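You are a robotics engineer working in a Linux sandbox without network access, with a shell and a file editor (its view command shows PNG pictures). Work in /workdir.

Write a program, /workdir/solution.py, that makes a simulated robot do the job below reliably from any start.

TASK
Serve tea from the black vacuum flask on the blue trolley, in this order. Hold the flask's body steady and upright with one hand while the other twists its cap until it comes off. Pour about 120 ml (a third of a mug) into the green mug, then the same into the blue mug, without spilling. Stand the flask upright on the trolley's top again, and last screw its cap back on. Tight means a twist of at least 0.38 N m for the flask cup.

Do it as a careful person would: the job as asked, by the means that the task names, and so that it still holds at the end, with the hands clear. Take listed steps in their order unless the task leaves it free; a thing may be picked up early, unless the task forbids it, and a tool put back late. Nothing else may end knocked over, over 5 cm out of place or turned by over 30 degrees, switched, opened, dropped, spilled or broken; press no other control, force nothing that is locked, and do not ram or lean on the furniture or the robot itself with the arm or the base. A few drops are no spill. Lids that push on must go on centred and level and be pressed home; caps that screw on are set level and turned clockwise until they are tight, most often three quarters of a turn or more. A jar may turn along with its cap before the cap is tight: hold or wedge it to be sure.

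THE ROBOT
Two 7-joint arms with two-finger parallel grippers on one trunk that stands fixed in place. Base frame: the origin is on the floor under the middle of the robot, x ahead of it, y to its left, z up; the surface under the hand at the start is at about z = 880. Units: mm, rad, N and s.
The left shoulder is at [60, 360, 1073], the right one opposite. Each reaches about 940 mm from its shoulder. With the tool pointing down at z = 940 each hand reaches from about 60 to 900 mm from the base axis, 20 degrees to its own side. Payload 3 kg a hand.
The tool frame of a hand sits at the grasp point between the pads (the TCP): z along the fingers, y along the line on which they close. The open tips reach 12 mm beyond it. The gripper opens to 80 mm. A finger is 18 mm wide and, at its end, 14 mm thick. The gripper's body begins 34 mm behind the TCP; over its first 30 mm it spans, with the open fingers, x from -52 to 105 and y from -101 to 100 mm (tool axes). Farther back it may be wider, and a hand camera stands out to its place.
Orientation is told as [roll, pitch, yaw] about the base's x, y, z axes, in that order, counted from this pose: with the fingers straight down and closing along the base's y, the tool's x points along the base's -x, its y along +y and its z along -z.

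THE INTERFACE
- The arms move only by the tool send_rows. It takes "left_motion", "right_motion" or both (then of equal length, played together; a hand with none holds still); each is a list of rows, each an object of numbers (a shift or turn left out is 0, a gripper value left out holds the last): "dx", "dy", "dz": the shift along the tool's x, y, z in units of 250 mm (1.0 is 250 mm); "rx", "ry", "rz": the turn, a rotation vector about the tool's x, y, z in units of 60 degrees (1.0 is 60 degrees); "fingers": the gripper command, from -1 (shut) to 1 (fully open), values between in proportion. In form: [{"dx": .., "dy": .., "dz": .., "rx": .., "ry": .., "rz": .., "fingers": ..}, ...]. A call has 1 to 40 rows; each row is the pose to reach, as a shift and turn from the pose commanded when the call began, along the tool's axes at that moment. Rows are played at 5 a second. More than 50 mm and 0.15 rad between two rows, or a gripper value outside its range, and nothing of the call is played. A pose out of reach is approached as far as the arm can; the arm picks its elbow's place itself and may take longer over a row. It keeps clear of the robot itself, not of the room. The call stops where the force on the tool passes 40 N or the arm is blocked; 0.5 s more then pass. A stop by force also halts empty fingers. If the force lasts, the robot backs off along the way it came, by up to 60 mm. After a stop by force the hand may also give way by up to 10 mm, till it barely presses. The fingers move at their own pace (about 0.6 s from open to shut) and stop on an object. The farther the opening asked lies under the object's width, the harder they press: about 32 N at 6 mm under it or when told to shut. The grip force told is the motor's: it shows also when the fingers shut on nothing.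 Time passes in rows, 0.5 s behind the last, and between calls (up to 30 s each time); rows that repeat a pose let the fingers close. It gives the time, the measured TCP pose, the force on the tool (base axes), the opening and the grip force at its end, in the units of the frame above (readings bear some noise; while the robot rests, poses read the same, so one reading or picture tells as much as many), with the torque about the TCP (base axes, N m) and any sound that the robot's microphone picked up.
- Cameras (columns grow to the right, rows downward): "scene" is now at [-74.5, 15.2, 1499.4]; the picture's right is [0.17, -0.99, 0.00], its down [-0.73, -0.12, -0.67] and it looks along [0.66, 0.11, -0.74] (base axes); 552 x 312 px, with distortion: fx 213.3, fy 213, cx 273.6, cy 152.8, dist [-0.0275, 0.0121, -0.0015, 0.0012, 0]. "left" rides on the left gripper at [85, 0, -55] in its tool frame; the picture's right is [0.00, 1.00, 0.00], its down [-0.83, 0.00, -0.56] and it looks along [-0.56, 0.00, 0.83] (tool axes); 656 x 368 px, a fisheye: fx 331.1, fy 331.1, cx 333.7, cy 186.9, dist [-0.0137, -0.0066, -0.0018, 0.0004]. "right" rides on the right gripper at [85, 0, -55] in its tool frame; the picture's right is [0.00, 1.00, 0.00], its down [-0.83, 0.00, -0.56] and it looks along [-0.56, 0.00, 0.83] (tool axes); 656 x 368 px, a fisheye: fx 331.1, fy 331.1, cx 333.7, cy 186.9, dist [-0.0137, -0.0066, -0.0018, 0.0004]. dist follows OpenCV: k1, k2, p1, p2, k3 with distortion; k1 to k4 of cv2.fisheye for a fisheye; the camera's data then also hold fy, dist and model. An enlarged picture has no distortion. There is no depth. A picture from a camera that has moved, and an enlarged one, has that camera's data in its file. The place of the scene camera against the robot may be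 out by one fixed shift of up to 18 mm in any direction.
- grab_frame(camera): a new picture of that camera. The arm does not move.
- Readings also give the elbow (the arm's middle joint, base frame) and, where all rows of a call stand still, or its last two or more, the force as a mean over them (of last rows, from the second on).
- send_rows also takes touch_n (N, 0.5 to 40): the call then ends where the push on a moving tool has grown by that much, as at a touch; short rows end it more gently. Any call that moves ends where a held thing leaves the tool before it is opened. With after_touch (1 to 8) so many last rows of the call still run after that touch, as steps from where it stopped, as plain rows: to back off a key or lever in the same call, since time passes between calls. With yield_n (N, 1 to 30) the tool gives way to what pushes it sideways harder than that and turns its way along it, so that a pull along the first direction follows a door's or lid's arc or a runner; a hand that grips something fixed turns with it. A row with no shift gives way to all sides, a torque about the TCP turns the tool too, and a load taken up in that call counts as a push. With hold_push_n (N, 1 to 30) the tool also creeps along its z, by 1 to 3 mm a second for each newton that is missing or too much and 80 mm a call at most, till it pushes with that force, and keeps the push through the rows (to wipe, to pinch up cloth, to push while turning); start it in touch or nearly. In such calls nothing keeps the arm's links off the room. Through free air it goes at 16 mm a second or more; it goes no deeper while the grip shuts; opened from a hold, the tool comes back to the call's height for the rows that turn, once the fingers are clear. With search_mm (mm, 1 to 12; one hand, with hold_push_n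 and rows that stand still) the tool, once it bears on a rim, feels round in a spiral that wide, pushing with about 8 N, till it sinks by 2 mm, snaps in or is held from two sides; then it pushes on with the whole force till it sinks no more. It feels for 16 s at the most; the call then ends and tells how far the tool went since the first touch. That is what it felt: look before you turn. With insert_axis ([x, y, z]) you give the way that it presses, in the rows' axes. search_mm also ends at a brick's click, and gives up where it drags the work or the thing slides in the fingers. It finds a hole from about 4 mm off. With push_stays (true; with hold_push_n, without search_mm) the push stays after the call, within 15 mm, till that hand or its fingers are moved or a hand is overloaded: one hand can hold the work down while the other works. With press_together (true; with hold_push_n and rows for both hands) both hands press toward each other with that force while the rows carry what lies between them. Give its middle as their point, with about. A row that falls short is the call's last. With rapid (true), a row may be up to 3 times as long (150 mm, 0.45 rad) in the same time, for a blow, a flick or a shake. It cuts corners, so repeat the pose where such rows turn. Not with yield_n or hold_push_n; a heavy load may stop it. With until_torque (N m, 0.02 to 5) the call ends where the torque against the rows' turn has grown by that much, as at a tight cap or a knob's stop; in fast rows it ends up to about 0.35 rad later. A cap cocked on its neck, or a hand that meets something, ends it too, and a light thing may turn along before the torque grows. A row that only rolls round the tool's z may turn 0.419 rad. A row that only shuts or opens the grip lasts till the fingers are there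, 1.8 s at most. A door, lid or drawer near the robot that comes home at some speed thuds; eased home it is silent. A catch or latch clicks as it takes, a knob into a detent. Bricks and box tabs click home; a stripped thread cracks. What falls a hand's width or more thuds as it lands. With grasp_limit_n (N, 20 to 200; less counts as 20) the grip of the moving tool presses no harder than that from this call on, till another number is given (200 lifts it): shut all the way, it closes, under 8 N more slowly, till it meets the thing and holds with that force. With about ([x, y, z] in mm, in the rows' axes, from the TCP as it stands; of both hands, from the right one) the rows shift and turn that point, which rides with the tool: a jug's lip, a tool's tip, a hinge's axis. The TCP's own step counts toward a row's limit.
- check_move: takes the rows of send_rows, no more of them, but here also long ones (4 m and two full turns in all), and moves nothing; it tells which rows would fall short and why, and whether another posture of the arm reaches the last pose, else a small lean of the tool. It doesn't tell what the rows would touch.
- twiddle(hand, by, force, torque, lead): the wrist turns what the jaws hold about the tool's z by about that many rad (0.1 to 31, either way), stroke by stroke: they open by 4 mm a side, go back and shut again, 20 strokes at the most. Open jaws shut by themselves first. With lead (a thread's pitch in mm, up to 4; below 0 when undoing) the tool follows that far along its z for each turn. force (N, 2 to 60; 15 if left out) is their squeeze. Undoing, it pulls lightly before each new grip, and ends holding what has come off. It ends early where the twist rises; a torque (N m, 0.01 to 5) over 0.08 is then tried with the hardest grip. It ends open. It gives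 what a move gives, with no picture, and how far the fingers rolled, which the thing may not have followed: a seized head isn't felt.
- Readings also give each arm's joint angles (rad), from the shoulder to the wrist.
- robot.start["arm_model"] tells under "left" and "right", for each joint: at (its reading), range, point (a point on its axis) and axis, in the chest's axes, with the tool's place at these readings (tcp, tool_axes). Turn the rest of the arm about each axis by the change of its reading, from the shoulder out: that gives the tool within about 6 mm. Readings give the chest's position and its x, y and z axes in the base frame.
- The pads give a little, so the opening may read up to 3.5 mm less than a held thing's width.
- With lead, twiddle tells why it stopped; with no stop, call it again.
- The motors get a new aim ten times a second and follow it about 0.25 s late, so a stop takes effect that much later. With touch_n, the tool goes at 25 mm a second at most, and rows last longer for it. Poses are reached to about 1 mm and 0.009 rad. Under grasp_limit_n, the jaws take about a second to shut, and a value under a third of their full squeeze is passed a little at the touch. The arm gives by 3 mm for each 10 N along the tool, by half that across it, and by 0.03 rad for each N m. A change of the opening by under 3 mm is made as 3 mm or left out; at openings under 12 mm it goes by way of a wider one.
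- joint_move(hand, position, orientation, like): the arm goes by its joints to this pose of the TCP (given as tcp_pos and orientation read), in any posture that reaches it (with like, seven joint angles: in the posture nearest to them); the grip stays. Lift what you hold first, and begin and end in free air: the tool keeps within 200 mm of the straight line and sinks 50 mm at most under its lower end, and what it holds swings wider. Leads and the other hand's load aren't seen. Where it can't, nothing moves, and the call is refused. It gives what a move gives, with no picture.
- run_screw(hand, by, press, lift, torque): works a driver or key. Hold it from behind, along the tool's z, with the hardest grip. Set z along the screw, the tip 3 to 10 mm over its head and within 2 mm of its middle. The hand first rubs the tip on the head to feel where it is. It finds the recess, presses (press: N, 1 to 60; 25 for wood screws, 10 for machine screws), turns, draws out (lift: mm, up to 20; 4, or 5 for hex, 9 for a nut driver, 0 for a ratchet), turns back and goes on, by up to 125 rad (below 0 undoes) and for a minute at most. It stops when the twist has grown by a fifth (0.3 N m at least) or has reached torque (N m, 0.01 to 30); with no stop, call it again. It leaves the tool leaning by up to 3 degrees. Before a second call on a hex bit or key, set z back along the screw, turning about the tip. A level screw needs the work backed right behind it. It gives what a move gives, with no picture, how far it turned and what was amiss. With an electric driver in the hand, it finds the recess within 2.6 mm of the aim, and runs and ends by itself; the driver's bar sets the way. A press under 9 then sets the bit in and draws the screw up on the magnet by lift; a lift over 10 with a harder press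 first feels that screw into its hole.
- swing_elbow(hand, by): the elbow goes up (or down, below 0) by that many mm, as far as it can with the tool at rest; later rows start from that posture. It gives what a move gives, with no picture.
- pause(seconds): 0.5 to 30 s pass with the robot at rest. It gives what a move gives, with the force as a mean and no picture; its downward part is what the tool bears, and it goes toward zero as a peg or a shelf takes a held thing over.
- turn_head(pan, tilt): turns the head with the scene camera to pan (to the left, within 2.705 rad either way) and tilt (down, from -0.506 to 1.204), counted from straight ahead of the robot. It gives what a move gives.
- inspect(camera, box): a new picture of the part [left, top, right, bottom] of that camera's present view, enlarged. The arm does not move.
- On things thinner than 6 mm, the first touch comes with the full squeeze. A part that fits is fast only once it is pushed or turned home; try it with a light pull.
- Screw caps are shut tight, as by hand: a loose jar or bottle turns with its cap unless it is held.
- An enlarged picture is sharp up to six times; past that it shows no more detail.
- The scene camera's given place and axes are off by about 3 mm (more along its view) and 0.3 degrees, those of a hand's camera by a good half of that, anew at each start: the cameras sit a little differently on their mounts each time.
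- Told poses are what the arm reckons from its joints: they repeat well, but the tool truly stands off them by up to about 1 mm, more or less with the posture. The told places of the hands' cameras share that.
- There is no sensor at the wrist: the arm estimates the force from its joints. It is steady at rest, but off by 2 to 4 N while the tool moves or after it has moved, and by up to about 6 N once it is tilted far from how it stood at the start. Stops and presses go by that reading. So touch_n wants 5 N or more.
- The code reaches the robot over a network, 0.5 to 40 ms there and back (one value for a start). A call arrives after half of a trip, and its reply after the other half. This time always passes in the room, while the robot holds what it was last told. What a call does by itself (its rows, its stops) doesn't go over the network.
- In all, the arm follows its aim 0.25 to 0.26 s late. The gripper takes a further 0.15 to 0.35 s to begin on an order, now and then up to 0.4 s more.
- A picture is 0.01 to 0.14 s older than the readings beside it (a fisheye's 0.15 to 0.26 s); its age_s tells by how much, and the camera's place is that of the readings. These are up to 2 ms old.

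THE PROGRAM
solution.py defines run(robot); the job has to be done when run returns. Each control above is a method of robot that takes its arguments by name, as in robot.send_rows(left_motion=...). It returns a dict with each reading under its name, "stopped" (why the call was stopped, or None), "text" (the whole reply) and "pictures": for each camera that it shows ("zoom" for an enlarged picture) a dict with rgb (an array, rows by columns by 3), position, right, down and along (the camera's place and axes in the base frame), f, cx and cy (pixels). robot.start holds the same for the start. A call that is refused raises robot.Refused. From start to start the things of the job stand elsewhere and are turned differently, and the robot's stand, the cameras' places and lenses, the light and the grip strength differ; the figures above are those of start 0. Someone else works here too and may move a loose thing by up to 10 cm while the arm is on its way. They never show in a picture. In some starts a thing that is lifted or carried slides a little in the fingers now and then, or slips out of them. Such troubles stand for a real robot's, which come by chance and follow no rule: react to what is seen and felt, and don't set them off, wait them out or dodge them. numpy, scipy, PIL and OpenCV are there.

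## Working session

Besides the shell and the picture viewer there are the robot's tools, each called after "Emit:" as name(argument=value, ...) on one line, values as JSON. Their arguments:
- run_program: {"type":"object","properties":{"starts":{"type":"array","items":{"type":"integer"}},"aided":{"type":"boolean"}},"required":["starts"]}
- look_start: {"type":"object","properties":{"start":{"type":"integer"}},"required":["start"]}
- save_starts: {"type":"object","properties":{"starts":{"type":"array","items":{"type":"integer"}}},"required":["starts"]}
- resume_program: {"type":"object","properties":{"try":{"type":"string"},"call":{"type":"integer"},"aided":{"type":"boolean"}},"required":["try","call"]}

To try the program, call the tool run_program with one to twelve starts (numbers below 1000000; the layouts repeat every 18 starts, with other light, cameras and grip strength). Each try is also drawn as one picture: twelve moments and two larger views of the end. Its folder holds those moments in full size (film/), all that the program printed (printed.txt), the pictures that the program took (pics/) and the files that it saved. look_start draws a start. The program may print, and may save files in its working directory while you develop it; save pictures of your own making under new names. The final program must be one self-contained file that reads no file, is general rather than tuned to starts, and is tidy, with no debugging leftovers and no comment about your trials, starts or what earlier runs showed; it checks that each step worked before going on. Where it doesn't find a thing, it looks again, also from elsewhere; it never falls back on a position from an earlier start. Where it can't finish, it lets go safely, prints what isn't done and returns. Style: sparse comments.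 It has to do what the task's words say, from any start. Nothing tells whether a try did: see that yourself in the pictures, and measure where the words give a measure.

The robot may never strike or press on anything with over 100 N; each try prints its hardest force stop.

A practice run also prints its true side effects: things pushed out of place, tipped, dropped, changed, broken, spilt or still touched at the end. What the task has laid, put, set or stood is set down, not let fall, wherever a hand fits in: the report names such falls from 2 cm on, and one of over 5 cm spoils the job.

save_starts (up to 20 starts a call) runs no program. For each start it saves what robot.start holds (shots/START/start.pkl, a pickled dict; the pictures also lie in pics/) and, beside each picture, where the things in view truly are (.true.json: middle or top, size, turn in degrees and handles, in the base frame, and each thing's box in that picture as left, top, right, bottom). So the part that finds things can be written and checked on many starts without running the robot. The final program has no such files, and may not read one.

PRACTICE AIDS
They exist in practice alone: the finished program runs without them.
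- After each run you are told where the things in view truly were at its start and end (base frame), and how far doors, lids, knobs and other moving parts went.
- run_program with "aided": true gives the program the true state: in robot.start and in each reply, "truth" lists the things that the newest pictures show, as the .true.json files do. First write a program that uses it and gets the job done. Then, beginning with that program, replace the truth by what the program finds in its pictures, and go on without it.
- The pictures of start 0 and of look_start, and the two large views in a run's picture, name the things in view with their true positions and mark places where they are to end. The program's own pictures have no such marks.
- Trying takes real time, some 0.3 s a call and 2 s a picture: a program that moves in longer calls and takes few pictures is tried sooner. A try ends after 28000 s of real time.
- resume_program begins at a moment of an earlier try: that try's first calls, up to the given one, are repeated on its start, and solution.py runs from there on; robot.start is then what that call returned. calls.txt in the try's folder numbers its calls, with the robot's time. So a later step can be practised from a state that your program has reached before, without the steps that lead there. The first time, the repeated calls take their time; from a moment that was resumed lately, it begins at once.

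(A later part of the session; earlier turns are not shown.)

```bash
cd /workdir && sed -n 420,850p solution.py
```

```text
    shifts, field = lattice(around(3, 1.5), around(3, 1.5), np.arange(-40, 25)), edge_field(pic, 1.5)
    score = sum(edge_strength(pic, field, placed(shifts[:, None] + rings([edge], 24), flask), 0.15)
                for edge in FLASK_EDGES)
    return shifts[score.argmax(), 2] if score.max() > 0.7 else None


def cap_hangs_low(pic, tool):
    """Whether the far edge of the cap's top shows between the fingers."""
    arcs = circle(np.arange(-4, 16, 0.5)[:, None, None] * UP, CAP_R - 3, np.pi + np.linspace(-0.8, 0.8, 30))
    return edge_strength(pic, edge_field(pic), placed(arcs, tool), 0.15).max() > 0.5


def behind_flask(flask, eye, points):
    rays = points + np.linspace(30, 170, 15)[:, None, None] * unit(eye - points)
    x, y, h = np.moveaxis((rays - flask[0]) @ flask[1], -1, 0)
    return ((np.hypot(x, y) < np.where(h < SHOULDER_H, FLASK_R, NECK_R) + 4) & (h < FLASK_H + 4)).any(0)


def tea_in(pic, rim, flask):
    """Millilitres in a mug, from the height at which the tea meets its far wall; None if moved or hidden."""
    (seen, share), eye = fit_rim(pic, rim), pic["position"]
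    angles = bearing_of(rim - eye) + np.linspace(-0.85, 0.85, 45)
    angles = angles[~behind_flask(flask, eye, circle(rim - 44 * UP, BORE_R, angles))]
    if share < 0.35 or apart(seen[:2], rim[:2]) > 6 or len(angles) < 8:
        return None
    depths = np.arange(86, 8, -0.25)
    wall = circle(rim, BORE_R, angles) - depths[:, None, None] * UP
    red, _, blue = np.median(sample(log_colours(pic, 1.0), project(pic, wall)), axis=1).T
    tint = red - blue - np.percentile(red - blue, 15)
    brown = np.cumsum(np.clip(tint - 0.25, -0.1, 0.1))
    if brown.max() < 0.5:
        return 0.0
    first = max(0, int(brown.argmax()) - 8)
    line = depths[first + gaussian_filter1d(blue, 2, order=1)[first:first + 40].argmax()]
    return max(1.0, float(BORE_DEPTH - line) * ML_PER_MM)


# Models and plans

HAND_SKIN = np.vstack([
    lattice([-10, 10], [-54, 54], [12]), lattice([-10, 10], [-68, 68], [-24]),
    lattice([-32, 32], [-75, -38, 0, 38, 75], [-34, -66, -100]), lattice([-24, 24], [-101, 101], [-34, -66, -100]),
    lattice([-52], [-30, 30], [-40, -90]), lattice([65, 105], [-26, 26], [-34, -80]),
    rings([(48, -120), (52, -160), (55, -200), (55, -240), (55, -280)], 8)])
HAND_BALLS = np.array([[0, -65, -65, 50], [0, 0, -70, 55], [0, 65, -65, 50], [82, 0, -58, 38], [0, -45, -8, 28],
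                       [0, 45, -8, 28], [0, 0, 8, 48], [0, 0, -140, 55], [0, 0, -220, 65]], float)
# A chair frame hangs from the hoist, sloping up toward the trolley's left edge; placed from the middle of the top.
SLUNG_FRAME = np.array([[x, 400 + s, 700 - s] for x, s in lattice(around(225, 45), np.arange(0, 400, 50))])
CAP_SKIN = np.vstack([HAND_SKIN, rings([(CAP_R, 40)], 12)])
FLASK_SKIN = rings([(FLASK_R, h) for h in np.linspace(0, SHOULDER_H, 7)]
                   + [(NECK_R, h) for h in np.linspace(205, FLASK_H, 3)], 16)


class Arm:
    def __init__(self, start, hand):
        model, chest = start["arm_model"][hand], np.array(start["chest position"])
        self.zero = np.array(model["at"])
        self.low, self.high = np.array(model["range"]).T
        self.low[3] = 0.45  # The elbow is at full stretch here, well before its stop.
        self.points, self.axes = np.array(model["point"]) + chest, unit(np.array(model["axis"]))
        self.mirror = 1 if hand == "right" else -1
        self.tcp = np.array(model["tcp"]) + chest
        self.tool = Rotation.from_matrix(np.array(model["tool_axes"]).T).as_matrix()

    def forward(self, q):
        R, t = np.eye(3), np.zeros(3)
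        points, axes = np.empty((7, 3)), np.empty((7, 3))
        for i in range(7):
            points[i], axes[i] = R @ self.points[i] + t, R @ self.axes[i]
            R = R @ spin(self.axes[i], q[i] - self.zero[i])
            t = points[i] - R @ self.points[i]
        return (R @ self.tcp + t, R @ self.tool), points, axes

    def solve(self, pose, q, rounds):
        mid, half = (self.low + self.high) / 2, (self.high - self.low) / 2
        for n in range(rounds):
            (p, R), points, axes = self.forward(q)
            error = np.r_[(pose[0] - p) / 300, rotvec(pose[1] @ R.T)]
            if np.linalg.norm(error) < 2e-3 and n > 1:
                return q
            J = np.vstack([np.cross(axes, p - points).T / 300, axes.T])
            inverse = J.T @ np.linalg.inv(J @ J.T + 1e-3 * np.eye(6))
            relief = -0.15 * ((q - mid) / half) ** 5 * (n < rounds // 3)
            dq = inverse @ error + relief - inverse @ (J @ relief)
            q = np.clip(q + dq * min(1, 0.4 / (np.abs(dq).max() + 1e-9)), self.low, self.high)
        return None

    def trace(self, q, poses):
        """Joint angles along the poses, or None where the arm cannot follow them."""
        path = []
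        for pose in poses:
            q = self.solve(pose, q, 14 if path else 40)
            if q is None:
                return None
            path.append(q)

    def margin(self, path):
        return -1.0 if path is None else float(np.minimum(path - self.low, self.high - path).min())

    def balls(self, q):
        """The hand, the forearm and the plate on its side as rows of middle and radius."""
        tool, joints, axes = self.forward(q)
        plate = joints[5] + self.mirror * (72 * axes[5] - np.outer([0, 65, 130], axes[4]))
        middles = np.vstack([placed(HAND_BALLS[:, :3], tool), np.linspace(joints[3], joints[5], 6), plate])
        return np.c_[middles, np.r_[HAND_BALLS[:, 3], [75] * 6, 62, 56, 48]]


def ball_gap(a, b):
    return float((np.linalg.norm(a[:, None, :3] - b[:, :3], axis=2) - a[:, None, 3] - b[:, 3]).min())


def sight_gap(eye, points, balls):
    """How far the lines from the eye to the points pass from the balls."""
    rays = points - eye
    along = np.clip((balls[:, :3] - eye) @ rays.T / (rays * rays).sum(1), 0, 1)
    return (np.linalg.norm(eye + along[..., None] * rays - balls[:, None, :3], axis=2) - balls[:, 3:]).min(0)


class Trolley:
    def __init__(self, centre, turn):
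        self.centre, self.turn, self.top = centre, turn, ROUGH_TOP
        self.things, self.cap_axis = {}, UP

    def point(self, xy, height=0.0):
        return np.r_[xy, self.top + height]

    def overhang(self, xy):
        return (np.abs((xy - self.centre) @ spin(UP, self.turn)[:2, :2]) - MAT_HALF).max(-1)

    def places(self, near, step, inset):
        """Places on the top, nearest first."""
        places = near + lattice(around(800, step), around(800, step))
        places = places[self.overhang(places) < -inset]
        return places[np.argsort(np.linalg.norm(places - near, axis=1))]

    def overhead(self):
        middles = placed(SLUNG_FRAME, upright(self.centre, self.top, self.turn))
        return np.c_[middles, np.full(len(middles), 50)]

    def with_flask(self, xy):
        """The top as the cap meets it."""
        other = copy(self)
        other.things = {"flask": xy, **{colour: self.things[colour] for colour in COLOURS}}
        return other

    def posts(self, but=None):
        """The things on the top as cylinders; a mug's handle may be turned any way."""
        return [(xy, r, self.top + h) for name, xy in self.things.items() if name != but for r, h in POSTS[name]]

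    def gap(self, points, but=None):
        return min(np.maximum(np.linalg.norm(points[:, :2] - xy, axis=1) - r, points[:, 2] - z).min()
                   for xy, r, z in self.posts(but))

    def rise(self, points, over):
        """How far the points have to go up to pass that far over the top and the things on it."""
        floor = np.full(len(points), self.top)
        for xy, r, z in self.posts():
            near = np.linalg.norm(points[:, :2] - xy, axis=1) < r + 12
            floor[near] = np.maximum(floor[near], z)
        return float((floor + over - points[:, 2]).max())


class Hold:
    """How the flask sits in the right hand: the height of the grip, its axis's depth and lean in the pads."""

    def __init__(self, height=GRIP_H, depth=GRIP_DEPTH, lean=0.0):
        self.height, self.depth, self.lean = height, depth, lean
        self.axes = spin([0, 1, 0], lean) @ side_axes(0).T
        self.foot = depth * UP - height * self.axes[:, 2]

    def slid(self, mm):
        return Hold(self.height + mm, self.depth, self.lean)

    def flask(self, tool):
        return placed(self.foot, tool), tool[1] @ self.axes

    def tool(self, flask):
        R = flask[1] @ self.axes.T
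        return flask[0] - R @ self.foot, R

    def skin(self, flask):
        return np.vstack([placed(FLASK_SKIN, flask), placed(HAND_SKIN, self.tool(flask))])

    def balls(self, arm, q):
        middles = placed(np.outer([25, 70, 115, 160, 220], UP), self.flask(arm.forward(q)[0]))
        return np.vstack([arm.balls(q), np.c_[middles, [45, 45, 45, 45, 32]]])


class Pour:
    """Flask poses that bring the lip over a mug as the flask tilts (degrees) toward a bearing."""

    def __init__(self, trolley, hold, mug, bearing, hand_side):
        self.mug, self.bearing, self.hand_side = mug, bearing, hand_side
        self.lip = trolley.point(mug, MUG_H + 18) - 8 * heading(bearing)
        self.tilts = np.linspace(FIRST_TILT, LAST_TILT, 10)
        self.lifts = np.array([max(0.0, trolley.rise(hold.skin(self.lowest(t)), 13)) for t in self.tilts])
        foot = self.at(FIRST_TILT)[0]
        self.early = np.linspace(0, FIRST_TILT, 6)
        self.feet = np.array([foot + UP * trolley.rise(hold.skin((foot, self.axes(t))), CLEARANCE)
                              for t in self.early[:-1]] + [foot])

    def axes(self, tilt):
        return spin(np.cross(UP, heading(self.bearing)), np.radians(tilt)) @ spin(UP, self.bearing + self.hand_side)

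    def lowest(self, tilt):
        R = self.axes(tilt)
        return self.lip - R @ (FLASK_H * UP + NECK_R * heading(-self.hand_side)), R

    def at(self, tilt):
        if tilt < FIRST_TILT:
            return np.array([np.interp(tilt, self.early, c) for c in self.feet.T]), self.axes(tilt)
        return raised(self.lowest(tilt), np.interp(tilt, self.tilts, self.lifts))

    def between(self, a, b, step):
        return [self.at(t) for t in np.linspace(a, b, 1 + max(1, int(np.ceil(abs(b - a) / step))))[1:]]


def low_way(trolley, skin, a, b, slope):
    """Poses over the line from a to b, as low as the things on the top allow."""
    way = [a] + steps(a, b, 12, 0.05)
    need = np.array([max(0.0, trolley.rise(skin(pose), CLEARANCE)) for pose in way])
    index = np.arange(len(way))
    return [raised(pose, (need - slope * np.maximum(0, np.abs(index - k) - 1)).max()) for k, pose in enumerate(way)]


def flask_way(trolley, hold, a, b):
    return through([a, *low_way(trolley, hold.skin, a, b, 8), b], 16, 0.06)


def cap_way(trolley, flask, start, grip):
    """The left hand's way with the cap to over a grip on the top: from another grip, or with None from the neck."""
    start = start or (np.r_[flask, grip[0][2]], grip[1])
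    return low_way(trolley.with_flask(flask), lambda tool: placed(CAP_SKIN, tool), start, grip, 70)


def backed(tool, mm):
    return tool[0] - mm * tool[1][:, 2], tool[1]


def hand_gap(trolley, tool, standoff):
    return trolley.gap(np.vstack([placed(HAND_SKIN, backed(tool, d)) for d in np.linspace(0, standoff, 8)]))


def plan_grasp(arm, trolley, xy):
    """The side from which to take the flask, and from how far off; or None."""
    options = []
    for azimuth, standoff in lattice(np.radians(np.arange(30, 156, 5)), [210, 140, 75]):
        tool = Hold().tool(upright(xy, trolley.top, azimuth))
        gap = hand_gap(trolley, tool, standoff)
        if gap > -15:
            margin = arm.margin(arm.trace(SIDE_POSTURE, [backed(tool, d) for d in np.linspace(standoff, 0, 4)]))
            score = min(gap, 25) / 12 + 3 * min(margin, 0.45) + standoff / 200 - 0.4 * abs(azimuth - np.pi / 2)
            options += [(score, azimuth, standoff)] * (margin > 0.05)
    return max(options)[1:] if options else None


def cap_pose(trolley, xy):
    return trolley.point(xy, CAPPED_H - CAP_DEPTH), down_axes(np.radians(30))


def plan_stand(arm, q, trolley, hold, here, near, suits):
    """An upright flask pose on the top, as near to a place as the other things and the arm allow; or None."""
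    places = trolley.places(near, 20, 55)
    options = lattice(np.arange(len(places)), np.radians(np.arange(50, 141, 10)))
    index, azimuths = options[:, 0].astype(int), options[:, 1]
    costs = (np.linalg.norm(places - near, axis=1)[index] / 100 + 0.4 * np.abs(azimuths - np.pi / 2)
             + 0.3 * np.abs(azimuths - bearing_of(here[1][:, 0])))
    unsuited = set()
    for k in np.argsort(costs):
        spot = upright(places[index[k]], trolley.top, azimuths[k])
        tool = Hold().tool(spot)
        if index[k] in unsuited or trolley.gap(placed(FLASK_SKIN, spot)) < 25 or hand_gap(trolley, tool, 90) < 15:
            continue
        path = arm.trace(q, steps(hold.tool(here), tool, 60, 0.25) + [backed(tool, 90)])
        if arm.margin(path) > 0.08:
            if suits(spot[0][:2], Hold().balls(arm, path[-2])):
                return spot
            unsuited.add(index[k])
    return None


def plan_pour(arm, q, trolley, hold, here, mug, in_view):
    """The lowest pour that the arm follows with ease and that can be watched, and its joint angles; or None."""
    options = []
    for bearing, hand_side in np.radians(lattice(np.arange(-20, 181, 10), np.arange(-60, 76, 15))):
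        if 40 < np.degrees(bearing + hand_side) < 165:
            pour = Pour(trolley, hold, mug, bearing, hand_side)
            cost = (pour.lifts[4:8].mean() / 25 + (pour.feet[:, 2].max() - trolley.top) / 150
                    + max(0.0, trolley.overhang(pour.feet[0, :2]) + 30) / 100 + 0.15 * abs(abs(hand_side) - 0.7)
                    + apart(pour.feet[0], here[0]) / 2000)
            options.append((cost, pour))
    lowest, best = np.inf, None
    for cost, pour in sorted(options, key=lambda option: option[0]):
        if cost > lowest:
            break
        way, tilting = flask_way(trolley, hold, here, pour.at(0)), pour.between(0, LAST_TILT, 8)
        path = arm.trace(q, [hold.tool(f) for f in way[::-4][::-1] + tilting])
        if path is not None:
            lift = max(foot[2] for foot, _ in way) - pour.feet[0, 2]
            cost += (lift / 200 + 6 * max(0.0, 0.4 - arm.margin(path[-len(tilting):]))
                     + 3 * max(0.0, 0.2 - arm.margin(path)))
            path = path[-len(tilting) - 1:]
            if cost < lowest and in_view(pour, path):
                lowest, best = cost, (pour, path)
    return best


def swept_in_serving(arm, q, trolley, hold, stand, in_view):
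    """Points that the flask and the right hand will pass low over the top."""
    poses = [stand]
    for colour in COLOURS:
        plan = plan_pour(arm, q, trolley, hold, poses[-1], trolley.things[colour], in_view)
        if plan:
            pour, q = plan[0], plan[1][0]
            poses += flask_way(trolley, hold, poses[-1], pour.at(0)) + pour.between(LAST_TILT, 0, 8)
    poses += flask_way(trolley, hold, poses[-1], stand)
    points = np.vstack([hold.skin(f) for f in poses])
    return points[points[:, 2] < trolley.top + CAP_H + CLEARANCE]


def aloft(trolley, pose):
    """A pose of the empty left hand that passes over the flask, a little nearer to its shoulder."""
    return trolley.point(pose[0][:2] + [-60, 35], 305), pose[1]


def leaves_room(trolley, cap, obstacles):
    return ball_gap(np.r_[trolley.point(cap, 130), 85][None], obstacles) > 0


def cap_grip(trolley, xy, azimuth, lying=False, slant=0.0):
    """The left hand's pose round the cap on the top, leaning toward its camera's side by the slant."""
    side = np.sign(slant) * heading(azimuth)
    if lying:
        offset = 21 * side + (CAP_R + 7) * UP
    else:
        offset = 8 * side + (CAP_H - (10 if slant else CAP_DEPTH)) * UP
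    return trolley.point(xy) + offset, spin(np.cross(UP, heading(azimuth)), slant) @ down_axes(azimuth)


def plan_cap_grip(arm, q, trolley, xy, way, obstacles, room, azimuths=WRIST_AZIMUTHS, slants=()):
    """The best azimuth for the left hand at a place on the top and on the cap's way to it; or None."""
    highest, best, obstacles = -np.inf, None, np.vstack([obstacles, trolley.overhead()])
    for azimuth in azimuths:
        grip = cap_grip(trolley, xy, azimuth)
        leaning = [cap_grip(trolley, xy, azimuth, True, slant) for slant in slants]
        gap = trolley.gap(np.vstack([placed(HAND_SKIN, pose) for pose in (grip, *leaning)]), but="cap")
        if gap > room:
            path = arm.trace(q, [aloft(trolley, grip), raised(grip, 115), *leaning, grip, *way(grip)[:5:-2]])
            if arm.margin(path) > 0.1 + room / 100:
                gap = min(gap, ball_gap(np.vstack([arm.balls(j) for j in path]), obstacles))
                score = min(gap, 50) / 25 + 3 * min(arm.margin(path), 0.5) - 0.2 * abs(wrapped(azimuth - 1))
                if gap > room and score > highest:
                    highest, best = score, azimuth
    return best


def plan_cap_place(arm, q, trolley, near, way, obstacles, shunned=None, slants=()):
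    """A place and an azimuth for the cap near a point: clear of the edges, the mugs and the shunned ones; or None."""
    places = trolley.places(near, 20, 50)
    distances = np.linalg.norm(places - near, axis=1)
    line = np.linspace(near + (places - near) * 130 / np.maximum(distances, 130)[:, None], places, 10)
    off_mugs = KDTree([trolley.things[colour] for colour in COLOURS]).query(line)[0].min(0)
    costs = distances / 2 + 2 * np.maximum(0, 120 + trolley.overhang(line).max(0)) + 4 * np.maximum(0, 120 - off_mugs)
    if shunned is not None:
        costs += 8 * np.maximum(0, 70 - KDTree(shunned[:, :2]).query(places)[0])
    order = np.argsort(costs)
    for xy in places[order[off_mugs[order] > 70]]:
        if leaves_room(trolley, xy, obstacles) and trolley.gap(trolley.point(xy)[None], but="cap") > CAP_RIM_R + 10:
            azimuth = plan_cap_grip(arm, q, trolley, xy, way, obstacles, 12, slants=slants)
            if azimuth is not None:
                return xy, azimuth
    return None


def view_pose(target, bearing, distance, slope=np.radians(58), off_axis=np.radians(17)):
    """Tool pose whose camera sees the target clear of the fingers."""
    h = heading(bearing)
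    R = spin(np.cross(UP, h), slope + off_axis - np.pi / 2) @ down_axes(bearing + np.pi)
    return target - distance * (h * np.cos(slope) - UP * np.sin(slope)) - R @ CAMERA, R


def plan_view(arm, q, trolley, here, xy, distances, obstacles, dislike):
    """The bearing and pose from which the left camera best sees a place, clear of the obstacles; or None."""
    highest, best, obstacles = -np.inf, None, np.vstack([obstacles, trolley.overhead()])
    for bearing, distance in lattice(np.radians(np.arange(-150, 51, 10)), distances):
        pose = view_pose(trolley.point(xy, 60), bearing, distance)
        score = -dislike(bearing, placed(CAMERA, pose)) - distance / 400
        path = arm.trace(q, steps(here, pose, 70, 0.3)) if score + 4 > highest else None
        if path is not None:
            gap = ball_gap(np.vstack([arm.balls(j) for j in path]), obstacles)
            score += min(gap, 60) / 25 + 4 * min(arm.margin(path), 0.4)
            if gap > 5 and score > highest:
                highest, best = score, (bearing, pose)
    return best


# The robot

class Unfinished(Exception):
    pass


def as_row(base, pose):
    shift, turn = base[1].T @ (pose[0] - base[0]) / 250, rotvec(base[1].T @ pose[1]) / np.radians(60)
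    return dict(zip(("dx", "dy", "dz", "rx", "ry", "rz"), map(float, (*shift, *turn))))


class Body:
    def __init__(self, robot):
        self.robot, self.now, self.mounts = robot, robot.start, {}
        self.arms = {hand: Arm(robot.start, hand) for hand in ("left", "right")}
        for hand in self.arms:
            self.calibrated(hand, robot.start["pictures"][hand])

    def call(self, name, **args):
        reply = getattr(self.robot, name)(**args)
        if "left_tcp_pos" in reply:
            self.now = reply
        return reply

    def read(self, hand, key):
        return np.array(self.now[f"{hand}_{key}"], float)

    def joints(self, hand):
        return self.read(hand, "joint angles")

    def pose(self, hand):
        turn = Rotation.from_euler("xyz", self.read(hand, "orientation"))
        return self.read(hand, "tcp_pos"), turn.as_matrix() @ HOME_AXES
```

```bash
cd /workdir && sed -n 850,1230p solution.py
```

```text
    def holds(self, hand):
        return 60 < self.read(hand, "opening") < 77

    def calibrated(self, camera, picture):
        pic = {**picture, **{k: np.array(picture[k], float) for k in ("position", "right", "down", "along")}}
        if camera in self.arms:
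            tool, opening = self.pose(camera), self.read(camera, "opening")
            if self.mounts.get(camera) is None and opening > 78:
                self.mounts[camera] = mount_shift({**pic, "position": placed(CAMERA, tool)}, tool, opening)
            if self.mounts.get(camera) is not None:
                pic["position"] = placed(CAMERA + self.mounts[camera], tool)
        return pic

    def grab(self, camera):
        return self.calibrated(camera, self.call("grab_frame", camera=camera)["pictures"][camera])

    def look(self, camera):
        self.call("pause", seconds=0.5)
        return self.grab(camera)

    def zoom(self, camera, box):
        return self.calibrated(camera, self.call("inspect", camera=camera, box=box)["pictures"]["zoom"])

    def send(self, hand, rows, **args):
        stopped = self.call("send_rows", **{f"{hand}_motion": rows}, **args)["stopped"]
        if stopped and "left the tool" in stopped:
            self.call("pause", seconds=1)
        return stopped

    def play(self, hand, poses, **args):
        """Moves through the poses; returns why it was stopped, or None."""
        poses = steps(self.pose(hand), poses[0], 45, 0.13) + poses[1:]
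        for k in range(0, len(poses), 40):
            base = self.pose(hand)
            stopped = self.send(hand, [as_row(base, p) for p in poses[k:k + 40]], **args)
            if stopped:
                return stopped
        return None

    def go(self, hand, pose, mm=40.0, rad=0.12, within=4.0):
        for _ in range(3):
            stopped = self.play(hand, steps(self.pose(hand), pose, mm, rad))
            if stopped or close(self.pose(hand), pose, within, within / 100 + 0.003):
                break
        if not close(self.pose(hand), pose, max(within, 4), max(within, 4) / 100):
            raise Unfinished(f"the {hand} hand was held up ({stopped or 'out of reach'})")

    def feel(self, hand, pose, newtons):
        """Moves slowly to the pose; True where it touches something on the way."""
        return bool(self.play(hand, steps(self.pose(hand), pose, 4, 0.04), touch_n=newtons))

    def grip(self, hand, shut):
        self.send(hand, [{"fingers": -1 if shut else 1}] * 2)

    def roll(self, wrist, step=0.38, rise=0.0, **args):
        """Turns the left hand about its own axis until its last joint reads the given angle."""
        turn = (self.joints("left")[6] - wrist) / np.radians(60)
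        n = int(np.clip(np.ceil(abs(turn) * np.radians(60) / step), 1, 40))
        return self.send("left", [{"rz": turn * k / n, "dz": -rise / 250 * k / n} for k in range(1, n + 1)], **args)


# The job

class TeaService(Body):
    def __init__(self, robot):
        super().__init__(robot)
        self.trolley = self.lookout = self.home = None
        self.hold, self.steepest = Hold(), 0.0
        self.flask_lifted = self.in_corner = self.cap_loose = False

    def flask(self):
        return self.hold.flask(self.pose("right"))

    def tilt(self):
        return float(np.degrees(np.arccos(self.flask()[1][2, 2])))

    def right_side(self):
        """The right arm and the flask as obstacles to the left arm."""
        return self.hold.balls(self.arms["right"], self.joints("right"))

    def planner(self, hand):
        return self.arms[hand], self.joints(hand), self.trolley

    def cap_way_from(self, start):
        return partial(cap_way, self.trolley, self.flask()[0][:2], start)

    def cap_in_reach(self, xy, _=None):
        seat, arm = cap_pose(self.trolley, xy), self.arms["left"]
        return arm.margin(arm.trace(self.joints("left"), [raised(seat, 100), raised(seat, 50), seat])) > 0.3

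    def suits_flask(self, xy, obstacles):
        """Whether the left hand can work the cap, and fetch it, with the flask stood at a place."""
        cap, way = self.trolley.things.get("cap"), partial(cap_way, self.trolley, xy, None)
        return self.cap_in_reach(xy) and (cap is None or leaves_room(self.trolley, cap, obstacles)
                                          and plan_cap_grip(*self.planner("left"), cap, way, obstacles, 4) is not None)

    def park_left(self):
        self.go("left", self.lookout, within=60)

    def left_view(self, xy, distances, obstacles, dislike, tried):
        """A view of a place on the top for the left camera, if possible from a side not tried yet; or None."""
        def cost(bearing, eye):
            return dislike(bearing, eye) + 3 * sum(abs(bearing - b) < 0.5 for b in tried)
        return plan_view(*self.planner("left"), self.pose("left"), xy, distances, obstacles, cost)

    def look_from(self, view, tried):
        if view:
            tried.append(view[0])
            self.play("left", steps(self.pose("left"), view[1], 40, 0.12))
        return self.look("left")

    def look_round(self, xy, tried):
        """A picture of a place on the top, past the right arm."""
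        target, obstacles = self.trolley.point(xy, 60)[None], self.right_side()

        def hidden(_, eye):
            return max(0.0, 45 - sight_gap(eye, target, obstacles)[0]) / 20
        return self.look_from(self.left_view(xy, [450, 510], obstacles, hidden, tried), tried)

    def view_of_pour(self, pour, path, tried=()):
        def off_side(bearing, _):
            aside = abs(wrapped(bearing - pour.bearing - np.pi))
            return 0.6 * abs(aside - 0.7) + 2 * (aside > 1.8)
        obstacles = np.vstack([self.hold.balls(self.arms["right"], q) for q in path[6:]])
        return self.left_view(pour.mug, [360, 420, 480], obstacles, off_side, tried)

    # Finding things

    def find_trolley(self):
        for pan in (0.0, 0.5, -0.5):
            self.call("turn_head", pan=pan, tilt=0.72)
            found = trolley_in(self.look("scene"), 600 * heading(pan) + ROUGH_TOP * UP, 600)
            if found:
                break
        else:
            raise Unfinished("the trolley is not in sight")
        trolley = self.trolley = Trolley(*found)
        self.lookout = view_pose(trolley.point(trolley.centre - [45, 0], 40), -np.pi / 2, 540, 1.08, 0.47)
        self.go("right", (trolley.point(trolley.centre - [80, 320], 450), self.pose("right")[1]), within=30)
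        self.park_left()
        pic = self.look("left")
        trolley.centre, trolley.turn = trolley_in(pic, trolley.point(trolley.centre), 400) or found
        rims = [fit_rim(self.zoom("left", box_round(pic, rim, 65)), rim) for rim in self.note_mugs(pic).values()]
        heights = [rim[2] - RIM_H for rim, share in rims if share > 0.7]
        trolley.top = np.mean(heights or [trolley.top])

    def last_seen(self, name):
        return self.trolley.things.get(name, self.trolley.centre)

    def note_mugs(self, pic):
        seen = mugs_in(pic, self.trolley.point(self.trolley.centre, RIM_H), 310)
        seen = {colour: rim for colour, rim in seen.items() if self.trolley.overhang(rim[:2]) < 15}
        self.trolley.things.update({colour: rim[:2] for colour, rim in seen.items()})
        return seen

    def in_sight(self, pic, places):
        """At which of the places on the top a cap would show, past the mugs, the flask and the right arm."""
        trolley = self.trolley
        middles = np.c_[places, np.full(len(places), trolley.top + CAP_R)]
        balls = np.vstack([self.right_side(), *(np.r_[trolley.point(trolley.things[c], 45), 48] for c in COLOURS)])
        return (sight_gap(pic["position"], middles, balls) > 0) & inside(pic, project(pic, middles))

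    def cap_seen_at(self, pic, guess):
        seen = cap_in(self.zoom("left", box_round(pic, guess, 90)), guess, self.trolley.top)
        if seen is None or not self.in_sight(pic, [seen[0][:2]]).all():
            return False
        self.trolley.things["cap"], self.trolley.cap_axis = seen[0][:2], seen[1]
        return True

    def note_cap(self, pic):
        """Looks closely at the cap's last place and, where that is empty, at the likeliest others; True if seen."""
        trolley = self.trolley
        if "cap" in trolley.things:
            if not self.in_sight(pic, [trolley.things["cap"]]).all():
                return False
            if self.cap_seen_at(pic, trolley.point(trolley.things["cap"], CAP_R)):
                return True
        places = trolley.places(trolley.centre, 5, 10)
        guesses = cap_guesses(pic, places[self.in_sight(pic, places)], trolley.top)
        return any(self.cap_seen_at(pic, guess) for guess in guesses)

    def note_things(self):
        pic = self.look("left")
        seen = set(self.note_mugs(pic))
        return seen | {"cap"} if self.cap_loose and not self.holds("left") and self.note_cap(pic) else seen

    def moved_since(self, before):
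        return any(apart(xy, before.get(name, np.inf)) > 10 for name, xy in self.trolley.things.items())

    def find_things(self):
        """Looks over the top from the lookout, and from elsewhere for a mug that is not seen; returns what is seen."""
        seen, tried = self.note_things(), {colour: [] for colour in COLOURS}
        for colour in COLOURS * 3:
            if colour not in seen:
                seen |= set(self.note_mugs(self.look_round(self.last_seen(colour), tried[colour])))
        if any(tried.values()):
            self.park_left()
        if not all(colour in self.trolley.things for colour in COLOURS):
            raise Unfinished("a mug is not in sight")
        return seen

    def find_cap(self):
        """Looks for the cap from the lookout, then from elsewhere; True where it is seen."""
        self.leave_top()
        self.park_left()
        seen, tried = "cap" in self.note_things(), []
        for near in (self.last_seen("cap"), self.trolley.centre) * 2:
            if not seen:
                seen = self.note_cap(self.look_round(near, tried))
                self.park_left()
        return seen

    def find_flask(self, by_hand, tried):
        trolley = self.trolley
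        if by_hand:
            pic = self.look_round(trolley.centre, tried)
            self.park_left()
        else:
            pic = self.zoom("scene", box_round(self.look("scene"), trolley.point(trolley.centre, 80), 380))
        places = trolley.places(trolley.centre, 4, -15)
        return flask_from_above(pic, np.c_[places, np.full(len(places), trolley.top)])

    # Taking, carrying and standing the flask

    def take_flask(self):
        foot, tried = None, []
        for attempt in range(8):
            if foot is None:
                foot = self.find_flask(attempt % 2, tried)
            if foot is not None:
                foot = self.reach_for_flask(foot)
            if self.holds("right"):
                self.home = self.flask()[0][:2]
                return
        raise Unfinished("the flask was not found or could not be gripped")

    def reach_for_flask(self, foot):
        """Tries to grip the flask from the side; returns where it was last seen, or None."""
        trolley, arm, things = self.trolley, self.arms["right"], dict(self.trolley.things)
        plan = plan_grasp(arm, trolley, foot[:2])
        if plan is None:
            return None
        azimuth, standoff = plan
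        tool = Hold().tool(upright(foot[:2], trolley.top, azimuth))
        room, entry = min(10, hand_gap(trolley, tool, standoff) - 5), backed(tool, standoff)
        posture = arm.trace(SIDE_POSTURE, [entry, raised(entry, 150), raised(entry, 290)])
        self.call("joint_move", hand="right", position=list(raised(entry, 290)[0]),
                  orientation=[0, -np.pi / 2, azimuth], like=list(SIDE_POSTURE if posture is None else posture[-1]))
        self.go("right", raised(entry, 150), mm=30)
        self.note_things()
        if not self.moved_since(things):
            self.go("right", entry, mm=25)
            for distance, leeway in ((75, 45), (9, 15)):
                expected, foot = foot, flask_ahead(self.look("right"), foot, 140)
                if foot is None or apart(foot, expected) > leeway:
                    break
                tool = Hold().tool(upright(foot[:2], trolley.top, azimuth))
                if hand_gap(trolley, tool, standoff) < room:
                    break
                self.go("right", backed(tool, max(distance, 55)), mm=25, within=1.0)
            else:
                if not self.feel("right", backed(tool, 9), 9) and self.close_on_flask():
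                    return foot
                self.grip("right", False)
                self.go("right", backed(tool, 55), mm=10)
            self.go("right", entry, mm=25)
        self.go("right", raised(entry, 290))
        return foot

    def close_on_flask(self):
        """Centres the open right hand on the standing flask and grips it."""
        pic, tool = self.look("right"), self.pose("right")
        seen = flask_in_hand(pic, tool, 3.0)
        if seen is None:
            return False
        point, axis = seen
        self.hold = Hold()
        standing = upright(placed(point - 48 * axis, tool)[:2], self.trolley.top, bearing_of(tool[1][:, 2]))
        self.go("right", self.hold.tool(standing), mm=5, rad=0.04, within=0.8)
        self.grip("right", True)
        return self.holds("right")

    def check_hold(self):
        """Notes how the flask sits in the fingers; False where that is not seen."""
        seen = flask_in_hand(self.grab("right"), self.pose("right"), 0.7)
        if not self.holds("right"):
            raise Unfinished("the flask has left the hand")
        if seen:
            depth, lean = seen[0][2], np.arcsin(seen[1][2])
            if abs(depth - self.hold.depth) > 1.5 or abs(lean - self.hold.lean) > 0.03:
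                self.hold = Hold(self.hold.height, depth, lean)
        return seen is not None

    def move_flask(self, poses):
        return self.play("right", [self.hold.tool(f) for f in poses])

    def carry(self, poses):
        """Moves the flask a little at a time. Where it sinks, it is stood, gripped anew and False is returned."""
        self.flask_lifted = True
        loads = [-self.read("right", "wrist_force")[2]]
        for k in range(0, len(poses), 2):
            self.check_hold()
            stopped = self.move_flask(poses[k:k + 2])
            loads.append(-self.read("right", "wrist_force")[2])
            if stopped or loads[-1] < max(loads[-4:]) - 6.5:
                self.hold = self.hold.slid(np.clip(self.flask()[0][2] - self.trolley.top, 0, CLEARANCE))
                self.stand_nearby()
                return False
        if not close(self.flask(), poses[-1], 12, 0.08):
            raise Unfinished("the right arm could not follow its path")
        return True

    def way_to_stand(self, near, *tests):
        """A place for the flask that passes the first of the tests that any place passes, and the way there."""
        self.check_hold()
        for suits in tests:
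            spot = plan_stand(*self.planner("right"), self.hold, self.flask(), near, suits)
            if spot:
                return spot, flask_way(self.trolley, self.hold, self.flask(), raised(spot, CLEARANCE))
        raise Unfinished("there is no free place for the flask")

    def put_down(self, spot):
        """Lowers the flask until the top bears it, lets it settle and grips it again."""
        self.check_hold()
        self.go("right", self.hold.tool(raised(spot, CLEARANCE)), mm=6, rad=0.04, within=1.5)
        p, R = self.pose("right")
        lowest, before = (self.trolley.point(p[:2], GRIP_H - 7), R), np.inf
        while before - self.pose("right")[0][2] > 3:
            before = self.pose("right")[0][2]
            if not self.feel("right", lowest, 6) and before == p[2]:
                raise Unfinished("the flask did not meet the top")
        self.flask_lifted = False
        self.grip("right", False)
        if not self.close_on_flask():
            raise Unfinished("the flask could not be gripped again")

    def stand_nearby(self):
        spot, way = self.way_to_stand(self.flask()[0][:2], lambda *_: True)
        self.move_flask(way)
        self.put_down(spot)

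    def stand_flask(self):
        """Stands the flask near its old place, where the left hand can work the cap."""
        for _ in range(6):
            self.find_things()
            things = dict(self.trolley.things)
            spot, way = self.way_to_stand(self.home, self.suits_flask, self.cap_in_reach)
            if self.carry(way):
                self.note_things()
                if not self.moved_since(things):
                    return self.put_down(spot)
        raise Unfinished("the flask could not be carried to a free place")

    def make_room(self):
        """Stands the flask in the near right corner, out of the left hand's way; False where that is done already."""
        if self.in_corner:
            return False
        self.in_corner = True
        self.leave_top()
        self.park_left()
        self.home = placed(np.r_[55 - MAT_HALF, 0], upright(self.trolley.centre, 0, self.trolley.turn))[:2]
        self.stand_flask()
        return True

    # The cap

    def over_cap(self, seat, height):
        """The left hand's pose at a height over the cap's seat, turned as it is now."""
        return seat[0] + height * UP, down_axes(bearing_of(self.pose("left")[1][:, 0]))

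    def grip_on_neck(self, seat, height):
        """Opens the fingers, brings them round the cap on the neck and shuts them; True where the cap is there."""
        if self.read("left", "opening") < 78:
            self.grip("left", False)
        if self.feel("left", self.over_cap(seat, height), 10):
            self.send("left", [{"dz": -6 / 250}])
        self.grip("left", True)
        return self.holds("left")

    def carry_cap(self, way):
```

```bash
cd /workdir && sed -n 1230,1590p solution.py
```

```text
    def carry_cap(self, way):
        """Moves the cap along a way; False where it has slipped out."""
        self.trolley.things.pop("cap", None)
        self.play("left", through([self.pose("left"), *way], 20, 0.12))
        if self.holds("left") and not close(self.pose("left"), way[-1], 10, 0.1):
            raise Unfinished("the left hand was held up")
        return self.holds("left")

    def lift_cap(self, rest, height):
        """Lifts the gripped cap off its rest. Where it slides in the fingers it is put back and False is returned."""
        self.play("left", steps(self.pose("left"), self.over_cap(rest, height), 8, 0.05))
        low = cap_hangs_low(self.look("left"), self.pose("left"))
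        if low and self.holds("left"):
            self.feel("left", self.over_cap(rest, 0), 6)
        return self.holds("left") and not low

    def open_flask(self):
        self.find_trolley()
        self.find_things()
        self.take_flask()
        if not self.cap_in_reach(self.home):
            self.stand_flask()
        place = self.place_for_cap() or self.make_room() and self.place_for_cap()
        seat = cap_pose(self.trolley, self.flask()[0][:2])
        self.go("left", raised(seat, 80))
        self.go("left", raised(seat, 48), within=1.5)
        if self.feel("left", seat, 10):
            raise Unfinished("the fingers do not pass the cap")
        self.twist_off(seat)
        for _ in range(3):
            if place and self.holds("left"):
                self.lower_cap(place, None)
            if self.holds("left") or self.find_cap() or not self.cap_from_neck():
                break
        self.park_left()

    def twist_off(self, seat):
        """Unscrews the cap, with open fingers round it to begin with, and lifts it clear of the neck."""
        for stroke in range(8):
            self.roll(WRIST_CLOCKWISE)
            if not self.grip_on_neck(seat, 3 if stroke else 0):
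                raise Unfinished("the cap is not between the fingers")
            self.roll(WRIST_CLOCKWISE + 0.3, step=0.05)
            self.roll(WRIST_ANTICLOCKWISE, step=0.3, rise=2.4, until_torque=0.5)
            if not self.holds("right"):
                raise Unfinished("the flask has left the hand")
            before = self.pose("left")[0][2]
            self.send("left", [{"dz": -2.5 / 250}, {"dz": -5 / 250}])
            if self.pose("left")[0][2] - before > 3:
                return self.lift_off_neck(seat)
            self.send("left", [{"dz": 5 / 250}])
            self.grip("left", False)
        raise Unfinished("the cap does not come off")

    def lift_off_neck(self, seat):
        """Lifts the loose cap; where it slips it is taken again, unless it has fallen off the flask."""
        self.cap_loose = True
        for _ in range(4):
            if self.lift_cap(seat, 80):
                break
            if not self.grip_on_neck(seat, 4):
                self.grip("left", False)
                self.go("left", self.over_cap(seat, 80), mm=15)
                break
        else:
            self.cap_loose = False
            raise Unfinished("the cap keeps slipping")
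        self.roll(WRIST_MIDDLE)

    def cap_from_neck(self):
        """Feels whether the cap has dropped back onto the neck, and if so lifts it off."""
        seat = cap_pose(self.trolley, self.flask()[0][:2])
        self.go("left", raised(seat, 80))
        self.lift_off_neck(seat)
        return self.holds("left")

    def place_for_cap(self):
        swept = swept_in_serving(*self.planner("right"), self.hold, self.flask(), self.view_of_pour)
        place = plan_cap_place(*self.planner("left"), self.flask()[0][:2], self.cap_way_from(None),
                               self.right_side(), swept)
        return place and cap_grip(self.trolley, *place)

    def lower_cap(self, place, start):
        """Carries the cap to a place on the top and opens the fingers; False where it has slipped out on the way."""
        there = self.carry_cap(self.cap_way_from(start)(place))
        if there:
            self.feel("left", raised(place, -6), 6)
            self.trolley.things["cap"] = place[0][:2]
        self.grip("left", False)
        return there

    def leave_top(self):
        """Opens the left hand and lifts it over the flask's height."""
        if self.read("left", "opening") < 78:
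            self.grip("left", False)
        p, R = self.pose("left")
        if p[2] < self.trolley.top + 280:
            self.go("left", (np.r_[p[:2], max(p[2] + 45, self.trolley.top + 150)], R), mm=12, within=40)
            self.go("left", aloft(self.trolley, (p, R)), within=40)

    def azimuth_for_cap(self):
        xy, axis = self.trolley.things["cap"], self.trolley.cap_axis
        azimuths = wrapped(bearing_of(axis) + np.array([0, np.pi])) if lies(axis) else WRIST_AZIMUTHS
        way = self.cap_way_from(None) if axis[2] > 0.5 else lambda _: []
        return plan_cap_grip(*self.planner("left"), xy, way, self.right_side(), 0, azimuths)

    def hover_over_cap(self, must_see):
        """Looks at the cap from close above until it is as expected; returns the azimuth for its grip, or None."""
        trolley = self.trolley
        for _ in range(3):
            xy, axis, azimuth = trolley.things["cap"], trolley.cap_axis, self.azimuth_for_cap()
            if azimuth is None:
                break
            grip = cap_grip(trolley, xy, azimuth)
            self.leave_top()
            self.go("left", aloft(trolley, grip))
            self.go("left", raised(grip, 115), mm=30)
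            if not self.cap_seen_at(self.look("left"), trolley.point(xy, CAP_R)) and must_see:
                break
            if apart(trolley.things["cap"], xy) < 12 and abs(axis @ trolley.cap_axis) > 0.95:
                return bearing_of(trolley.cap_axis * (trolley.cap_axis @ heading(azimuth))) if lies(axis) else azimuth
        return None

    def pick_cap(self, must_see):
        """Grips the cap where it stands or lies; returns the grip, or None."""
        azimuth = self.hover_over_cap(must_see)
        if azimuth is None:
            return None
        grip = cap_grip(self.trolley, self.trolley.things["cap"], azimuth, lies(self.trolley.cap_axis))
        self.go("left", raised(grip, 48), mm=20, within=1.5)
        if self.feel("left", grip, 10):
            return None
        self.grip("left", True)
        return grip if self.holds("left") else None

    def tip_cap(self, grip):
        """Gives the fallen cap a quarter turn: at a free place it is taken aslant, leant over and let go."""
        trolley, axis = self.trolley, self.trolley.cap_axis
        place = plan_cap_place(*self.planner("left"), grip[0][:2], self.cap_way_from(grip), self.right_side(),
                               slants=SLANTS)
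        if place is None:
            return False
        slants = SLANTS if axis @ grip[1][:, 0] > 0 else SLANTS[::-1]
        rest, take, leave = (cap_grip(trolley, *place, lies(axis), slant) for slant in (0, *slants))
        if self.lower_cap(rest, grip):
            self.go("left", backed(rest, 12), mm=8)
            self.go("left", backed(take, 12), mm=8, rad=0.08)
            self.feel("left", take, 8)
            self.grip("left", True)
            over = trolley.point(place[0], 85)
            if self.carry_cap([(over, take[1]), (over, leave[1])]):
                self.feel("left", (over - 35 * UP, leave[1]), 6)
            self.grip("left", False)
            self.go("left", backed(self.pose("left"), 45), mm=10)
            self.go("left", raised(rest, 115), mm=20)
        return True

    def fetch_cap(self):
        """Brings the cap from the top to over the flask's neck; one that has fallen over is first set right."""
        for attempt in range(10):
            seen = self.find_cap()
            if not seen and self.cap_from_neck():
                return
            in_reach = seen and self.azimuth_for_cap() is not None
            grip = in_reach and self.pick_cap(attempt < 2)
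            if grip and self.trolley.cap_axis[2] > 0.5:
                if self.carry_cap(self.cap_way_from(None)(grip)[::-1]):
                    return
            elif (not in_reach or grip and not self.tip_cap(grip)) and not self.make_room():
                break
        raise Unfinished("the cap was not found or could not be gripped")

    def seat_cap(self, seat):
        """Lowers the held cap over the neck, feeling round where it bears on the lip; True where it sits level."""
        def on_lip():
            return self.holds("left") and self.pose("left")[0][2] > seat[0][2] + 16
        if not self.carry_cap([self.over_cap(seat, 80)]):
            return False
        self.roll(WRIST_ANTICLOCKWISE)
        self.play("left", [self.over_cap(seat, 78)])
        self.feel("left", self.over_cap(seat, -8), 12)
        if on_lip():
            self.send("left", [{}] * 5, hold_push_n=8, search_mm=7)
        if not on_lip() and self.grip_on_neck(seat, 4) and not on_lip():
            return True
        self.lift_off_neck(seat)
        return False

    def twist(self):
        return (self.read("left", "wrist_torque")[2] - self.read("right", "wrist_torque")[2]) / 2

    def twist_on(self, seat):
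        """Turns the seated cap clockwise until it is tight; False where it binds too early to be on its thread."""
        turned, slack = 0.0, self.twist()
        for _ in range(6):
            before, hardest = self.joints("left")[6], 0.0
            if self.roll(WRIST_CLOCKWISE, step=0.105, hold_push_n=5, until_torque=0.3):
                for _ in range(15):
                    self.send("left", [{"rz": 0.04}] * 2)
                    hardest = max(hardest, self.twist() - slack)
                    if hardest > 0.58:
                        break
            turned += before - self.joints("left")[6]
            if hardest > (0.58 if turned < 2 * np.pi else 0.46):
                print(f"Cap: turned {np.degrees(turned):.0f} degrees, up to {hardest:.2f} N m")
                return turned > 1.5 * np.pi
            self.grip("left", False)
            self.roll(WRIST_ANTICLOCKWISE)
            slack = self.twist()
            if not self.grip_on_neck(seat, 1):
                break
        raise Unfinished("the cap does not get tight")

    def close_flask(self):
        for _ in range(5):
            if not self.holds("left"):
                self.fetch_cap()
            seat = cap_pose(self.trolley, self.flask()[0][:2])
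            if self.seat_cap(seat):
                self.cap_loose = False
                if self.twist_on(seat):
                    return
                self.grip("left", False)
                self.twist_off(seat)
        raise Unfinished("the cap does not go on level")

    # Pouring

    def fill(self, colour):
        tried = []
        for _ in range(8):
            if colour not in self.find_things():
                raise Unfinished("the mug is not in sight")
            self.check_hold()
            if self.hold.depth > GRIP_DEPTH + 2.5:
                self.stand_nearby()
            things = dict(self.trolley.things)
            plan = plan_pour(*self.planner("right"), self.hold, self.flask(), things[colour], self.view_of_pour)
            if plan is None:
                raise Unfinished("the mug is out of reach")
            pour, path = plan
            if not self.carry(flask_way(self.trolley, self.hold, self.flask(), pour.at(0))):
                continue
            self.note_things()
            if self.moved_since(things) or not self.carry(pour.between(0, FIRST_TILT, 3.6)):
                continue
            pic, amount = self.look_from(self.view_of_pour(pour, path, tried), tried), None
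            if colour in self.note_mugs(pic) and not self.moved_since(things):
                amount = self.pour_portion(pour, pic, self.trolley.things[colour])
            self.park_left()
            self.carry(pour.between(FIRST_TILT, 0, 3.6))
            if amount is not None:
                print(f"The {colour} mug: {amount:.0f} ml")
                if abs(amount - PORTION) > 25:
                    raise Unfinished("the amount is not right")
                return
        raise Unfinished("the flask could not be brought over the mug")

    def aim_lip(self, pour, rim, pic):
        """The pour set right for how the flask now sits in the hand."""
        slide = flask_slide(pic, self.flask()) if self.check_hold() else None
        if slide is not None and abs(slide) > 6:
            self.hold = self.hold.slid(-0.6 * slide)
        return Pour(self.trolley, self.hold, rim[:2], pour.bearing, pour.hand_side)

    def pour_portion(self, pour, pic, mug):
        """Pours from the first tilt and back to it; returns what is in the mug, or None where it was lost from view."""
        box = box_round(pic, self.trolley.point(mug, 75), 85)
        pic = self.zoom("left", box)
        rim, share = fit_rim(pic, self.trolley.point(mug, RIM_H))
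        amount = tea_in(pic, rim, self.flask()) if share > 0.6 else None
        for _ in range(3):
            if amount is None or amount > PORTION - 14 or self.steepest == LAST_TILT:
                break
            pour = self.let_run(pour, rim, box, amount)
            self.move_flask(pour.between(self.tilt(), max(FIRST_TILT, self.tilt() - 12), 4))
            self.call("pause", seconds=1)
            self.check_hold()
            amount = tea_in(self.zoom("left", box), rim, self.flask())
        self.move_flask(pour.between(self.tilt(), FIRST_TILT, 3))
        return amount

    def let_run(self, pour, rim, box, amount):
        """Tilts on until the mug has nearly its portion; returns the pour as last aimed."""
        tilt, then, step, running = self.tilt(), self.now["t"] - 1, 0.0, False
        while tilt < LAST_TILT:
            pic = self.zoom("left", box)
            seen = tea_in(pic, rim, self.flask())
            if seen is None:
                break
            rate = max(0.0, seen - amount) / max(0.3, self.now["t"] - then)
            amount, then, running = max(amount, seen), self.now["t"], running or rate > 0
            if amount + 0.35 * rate > PORTION - 12:
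                break
            if rate < 3:
                before = self.tilt()
                pour = self.aim_lip(pour, rim, pic)
                tilt += self.tilt() - before
            dry_step = float(np.clip((max(74, self.steepest - 4) - tilt) / 2, 1, 4))
            step = stream_step(amount, rate, step) if running else dry_step
            tilt = min(LAST_TILT, tilt + step)
            self.steepest = max(self.steepest, tilt)
            if self.move_flask([pour.at(tilt)]):
                break
        return pour

    # The end

    def clear_left(self):
        if self.cap_loose and self.holds("left"):
            place = self.place_for_cap()
            if place is None:
                raise Unfinished("there is no free place for the cap")
            self.go("left", (np.r_[self.pose("left")[0][:2], self.trolley.top + 305], self.pose("left")[1]), mm=15)
            self.lower_cap(place, None)
        if self.lookout:
            self.leave_top()
            self.park_left()

    def clear_right(self):
        if self.flask_lifted and self.holds("right"):
            self.stand_nearby()
        if self.holds("right"):
            foot = self.flask()[0]
            self.grip("right", False)
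            self.go("right", backed(self.pose("right"), 85), mm=8)
            pic = self.look("right")
            self.go("right", raised(backed(self.pose("right"), 70), 150), mm=25, within=80)
            if not self.cap_loose and flask_ahead(pic, foot, 40) is None:
                raise Unfinished("the flask is not seen standing with its cap on")


def stream_step(amount, rate, last_step):
    """Degrees to tilt further to keep up a thin stream; near the end each step is given time to show."""
    if amount > PORTION - 35 and last_step > 0.25:
        return 0.0
    wanted = np.clip((PORTION - amount) / 4, 6, 14)
    return float(np.clip((wanted - rate) / 16 + wanted / 30, 0, 1))


def run(robot):
    job = TeaService(robot)
    left_undone = ["take the cap off", *(f"pour into the {colour} mug" for colour in COLOURS), "stand the flask",
                   "screw the cap on", "take the right hand away", "take the left hand away"]

    def done(step, action, *args):
        try:
            action(*args)
        except (Unfinished, robot.Refused, np.linalg.LinAlgError) as why:
            print(f"Could not {step}: {why}")
            return False
        left_undone.remove(step)
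        return True

    if done("take the cap off", job.open_flask):
        all(done(f"pour into the {colour} mug", job.fill, colour) for colour in COLOURS)
        if done("stand the flask", job.stand_flask):
            done("screw the cap on", job.close_flask)
    done("take the left hand away", job.clear_left)
    done("take the right hand away", job.clear_right)
    print("Not done: " + "; ".join(left_undone) if left_undone else "Tea is served.")
```

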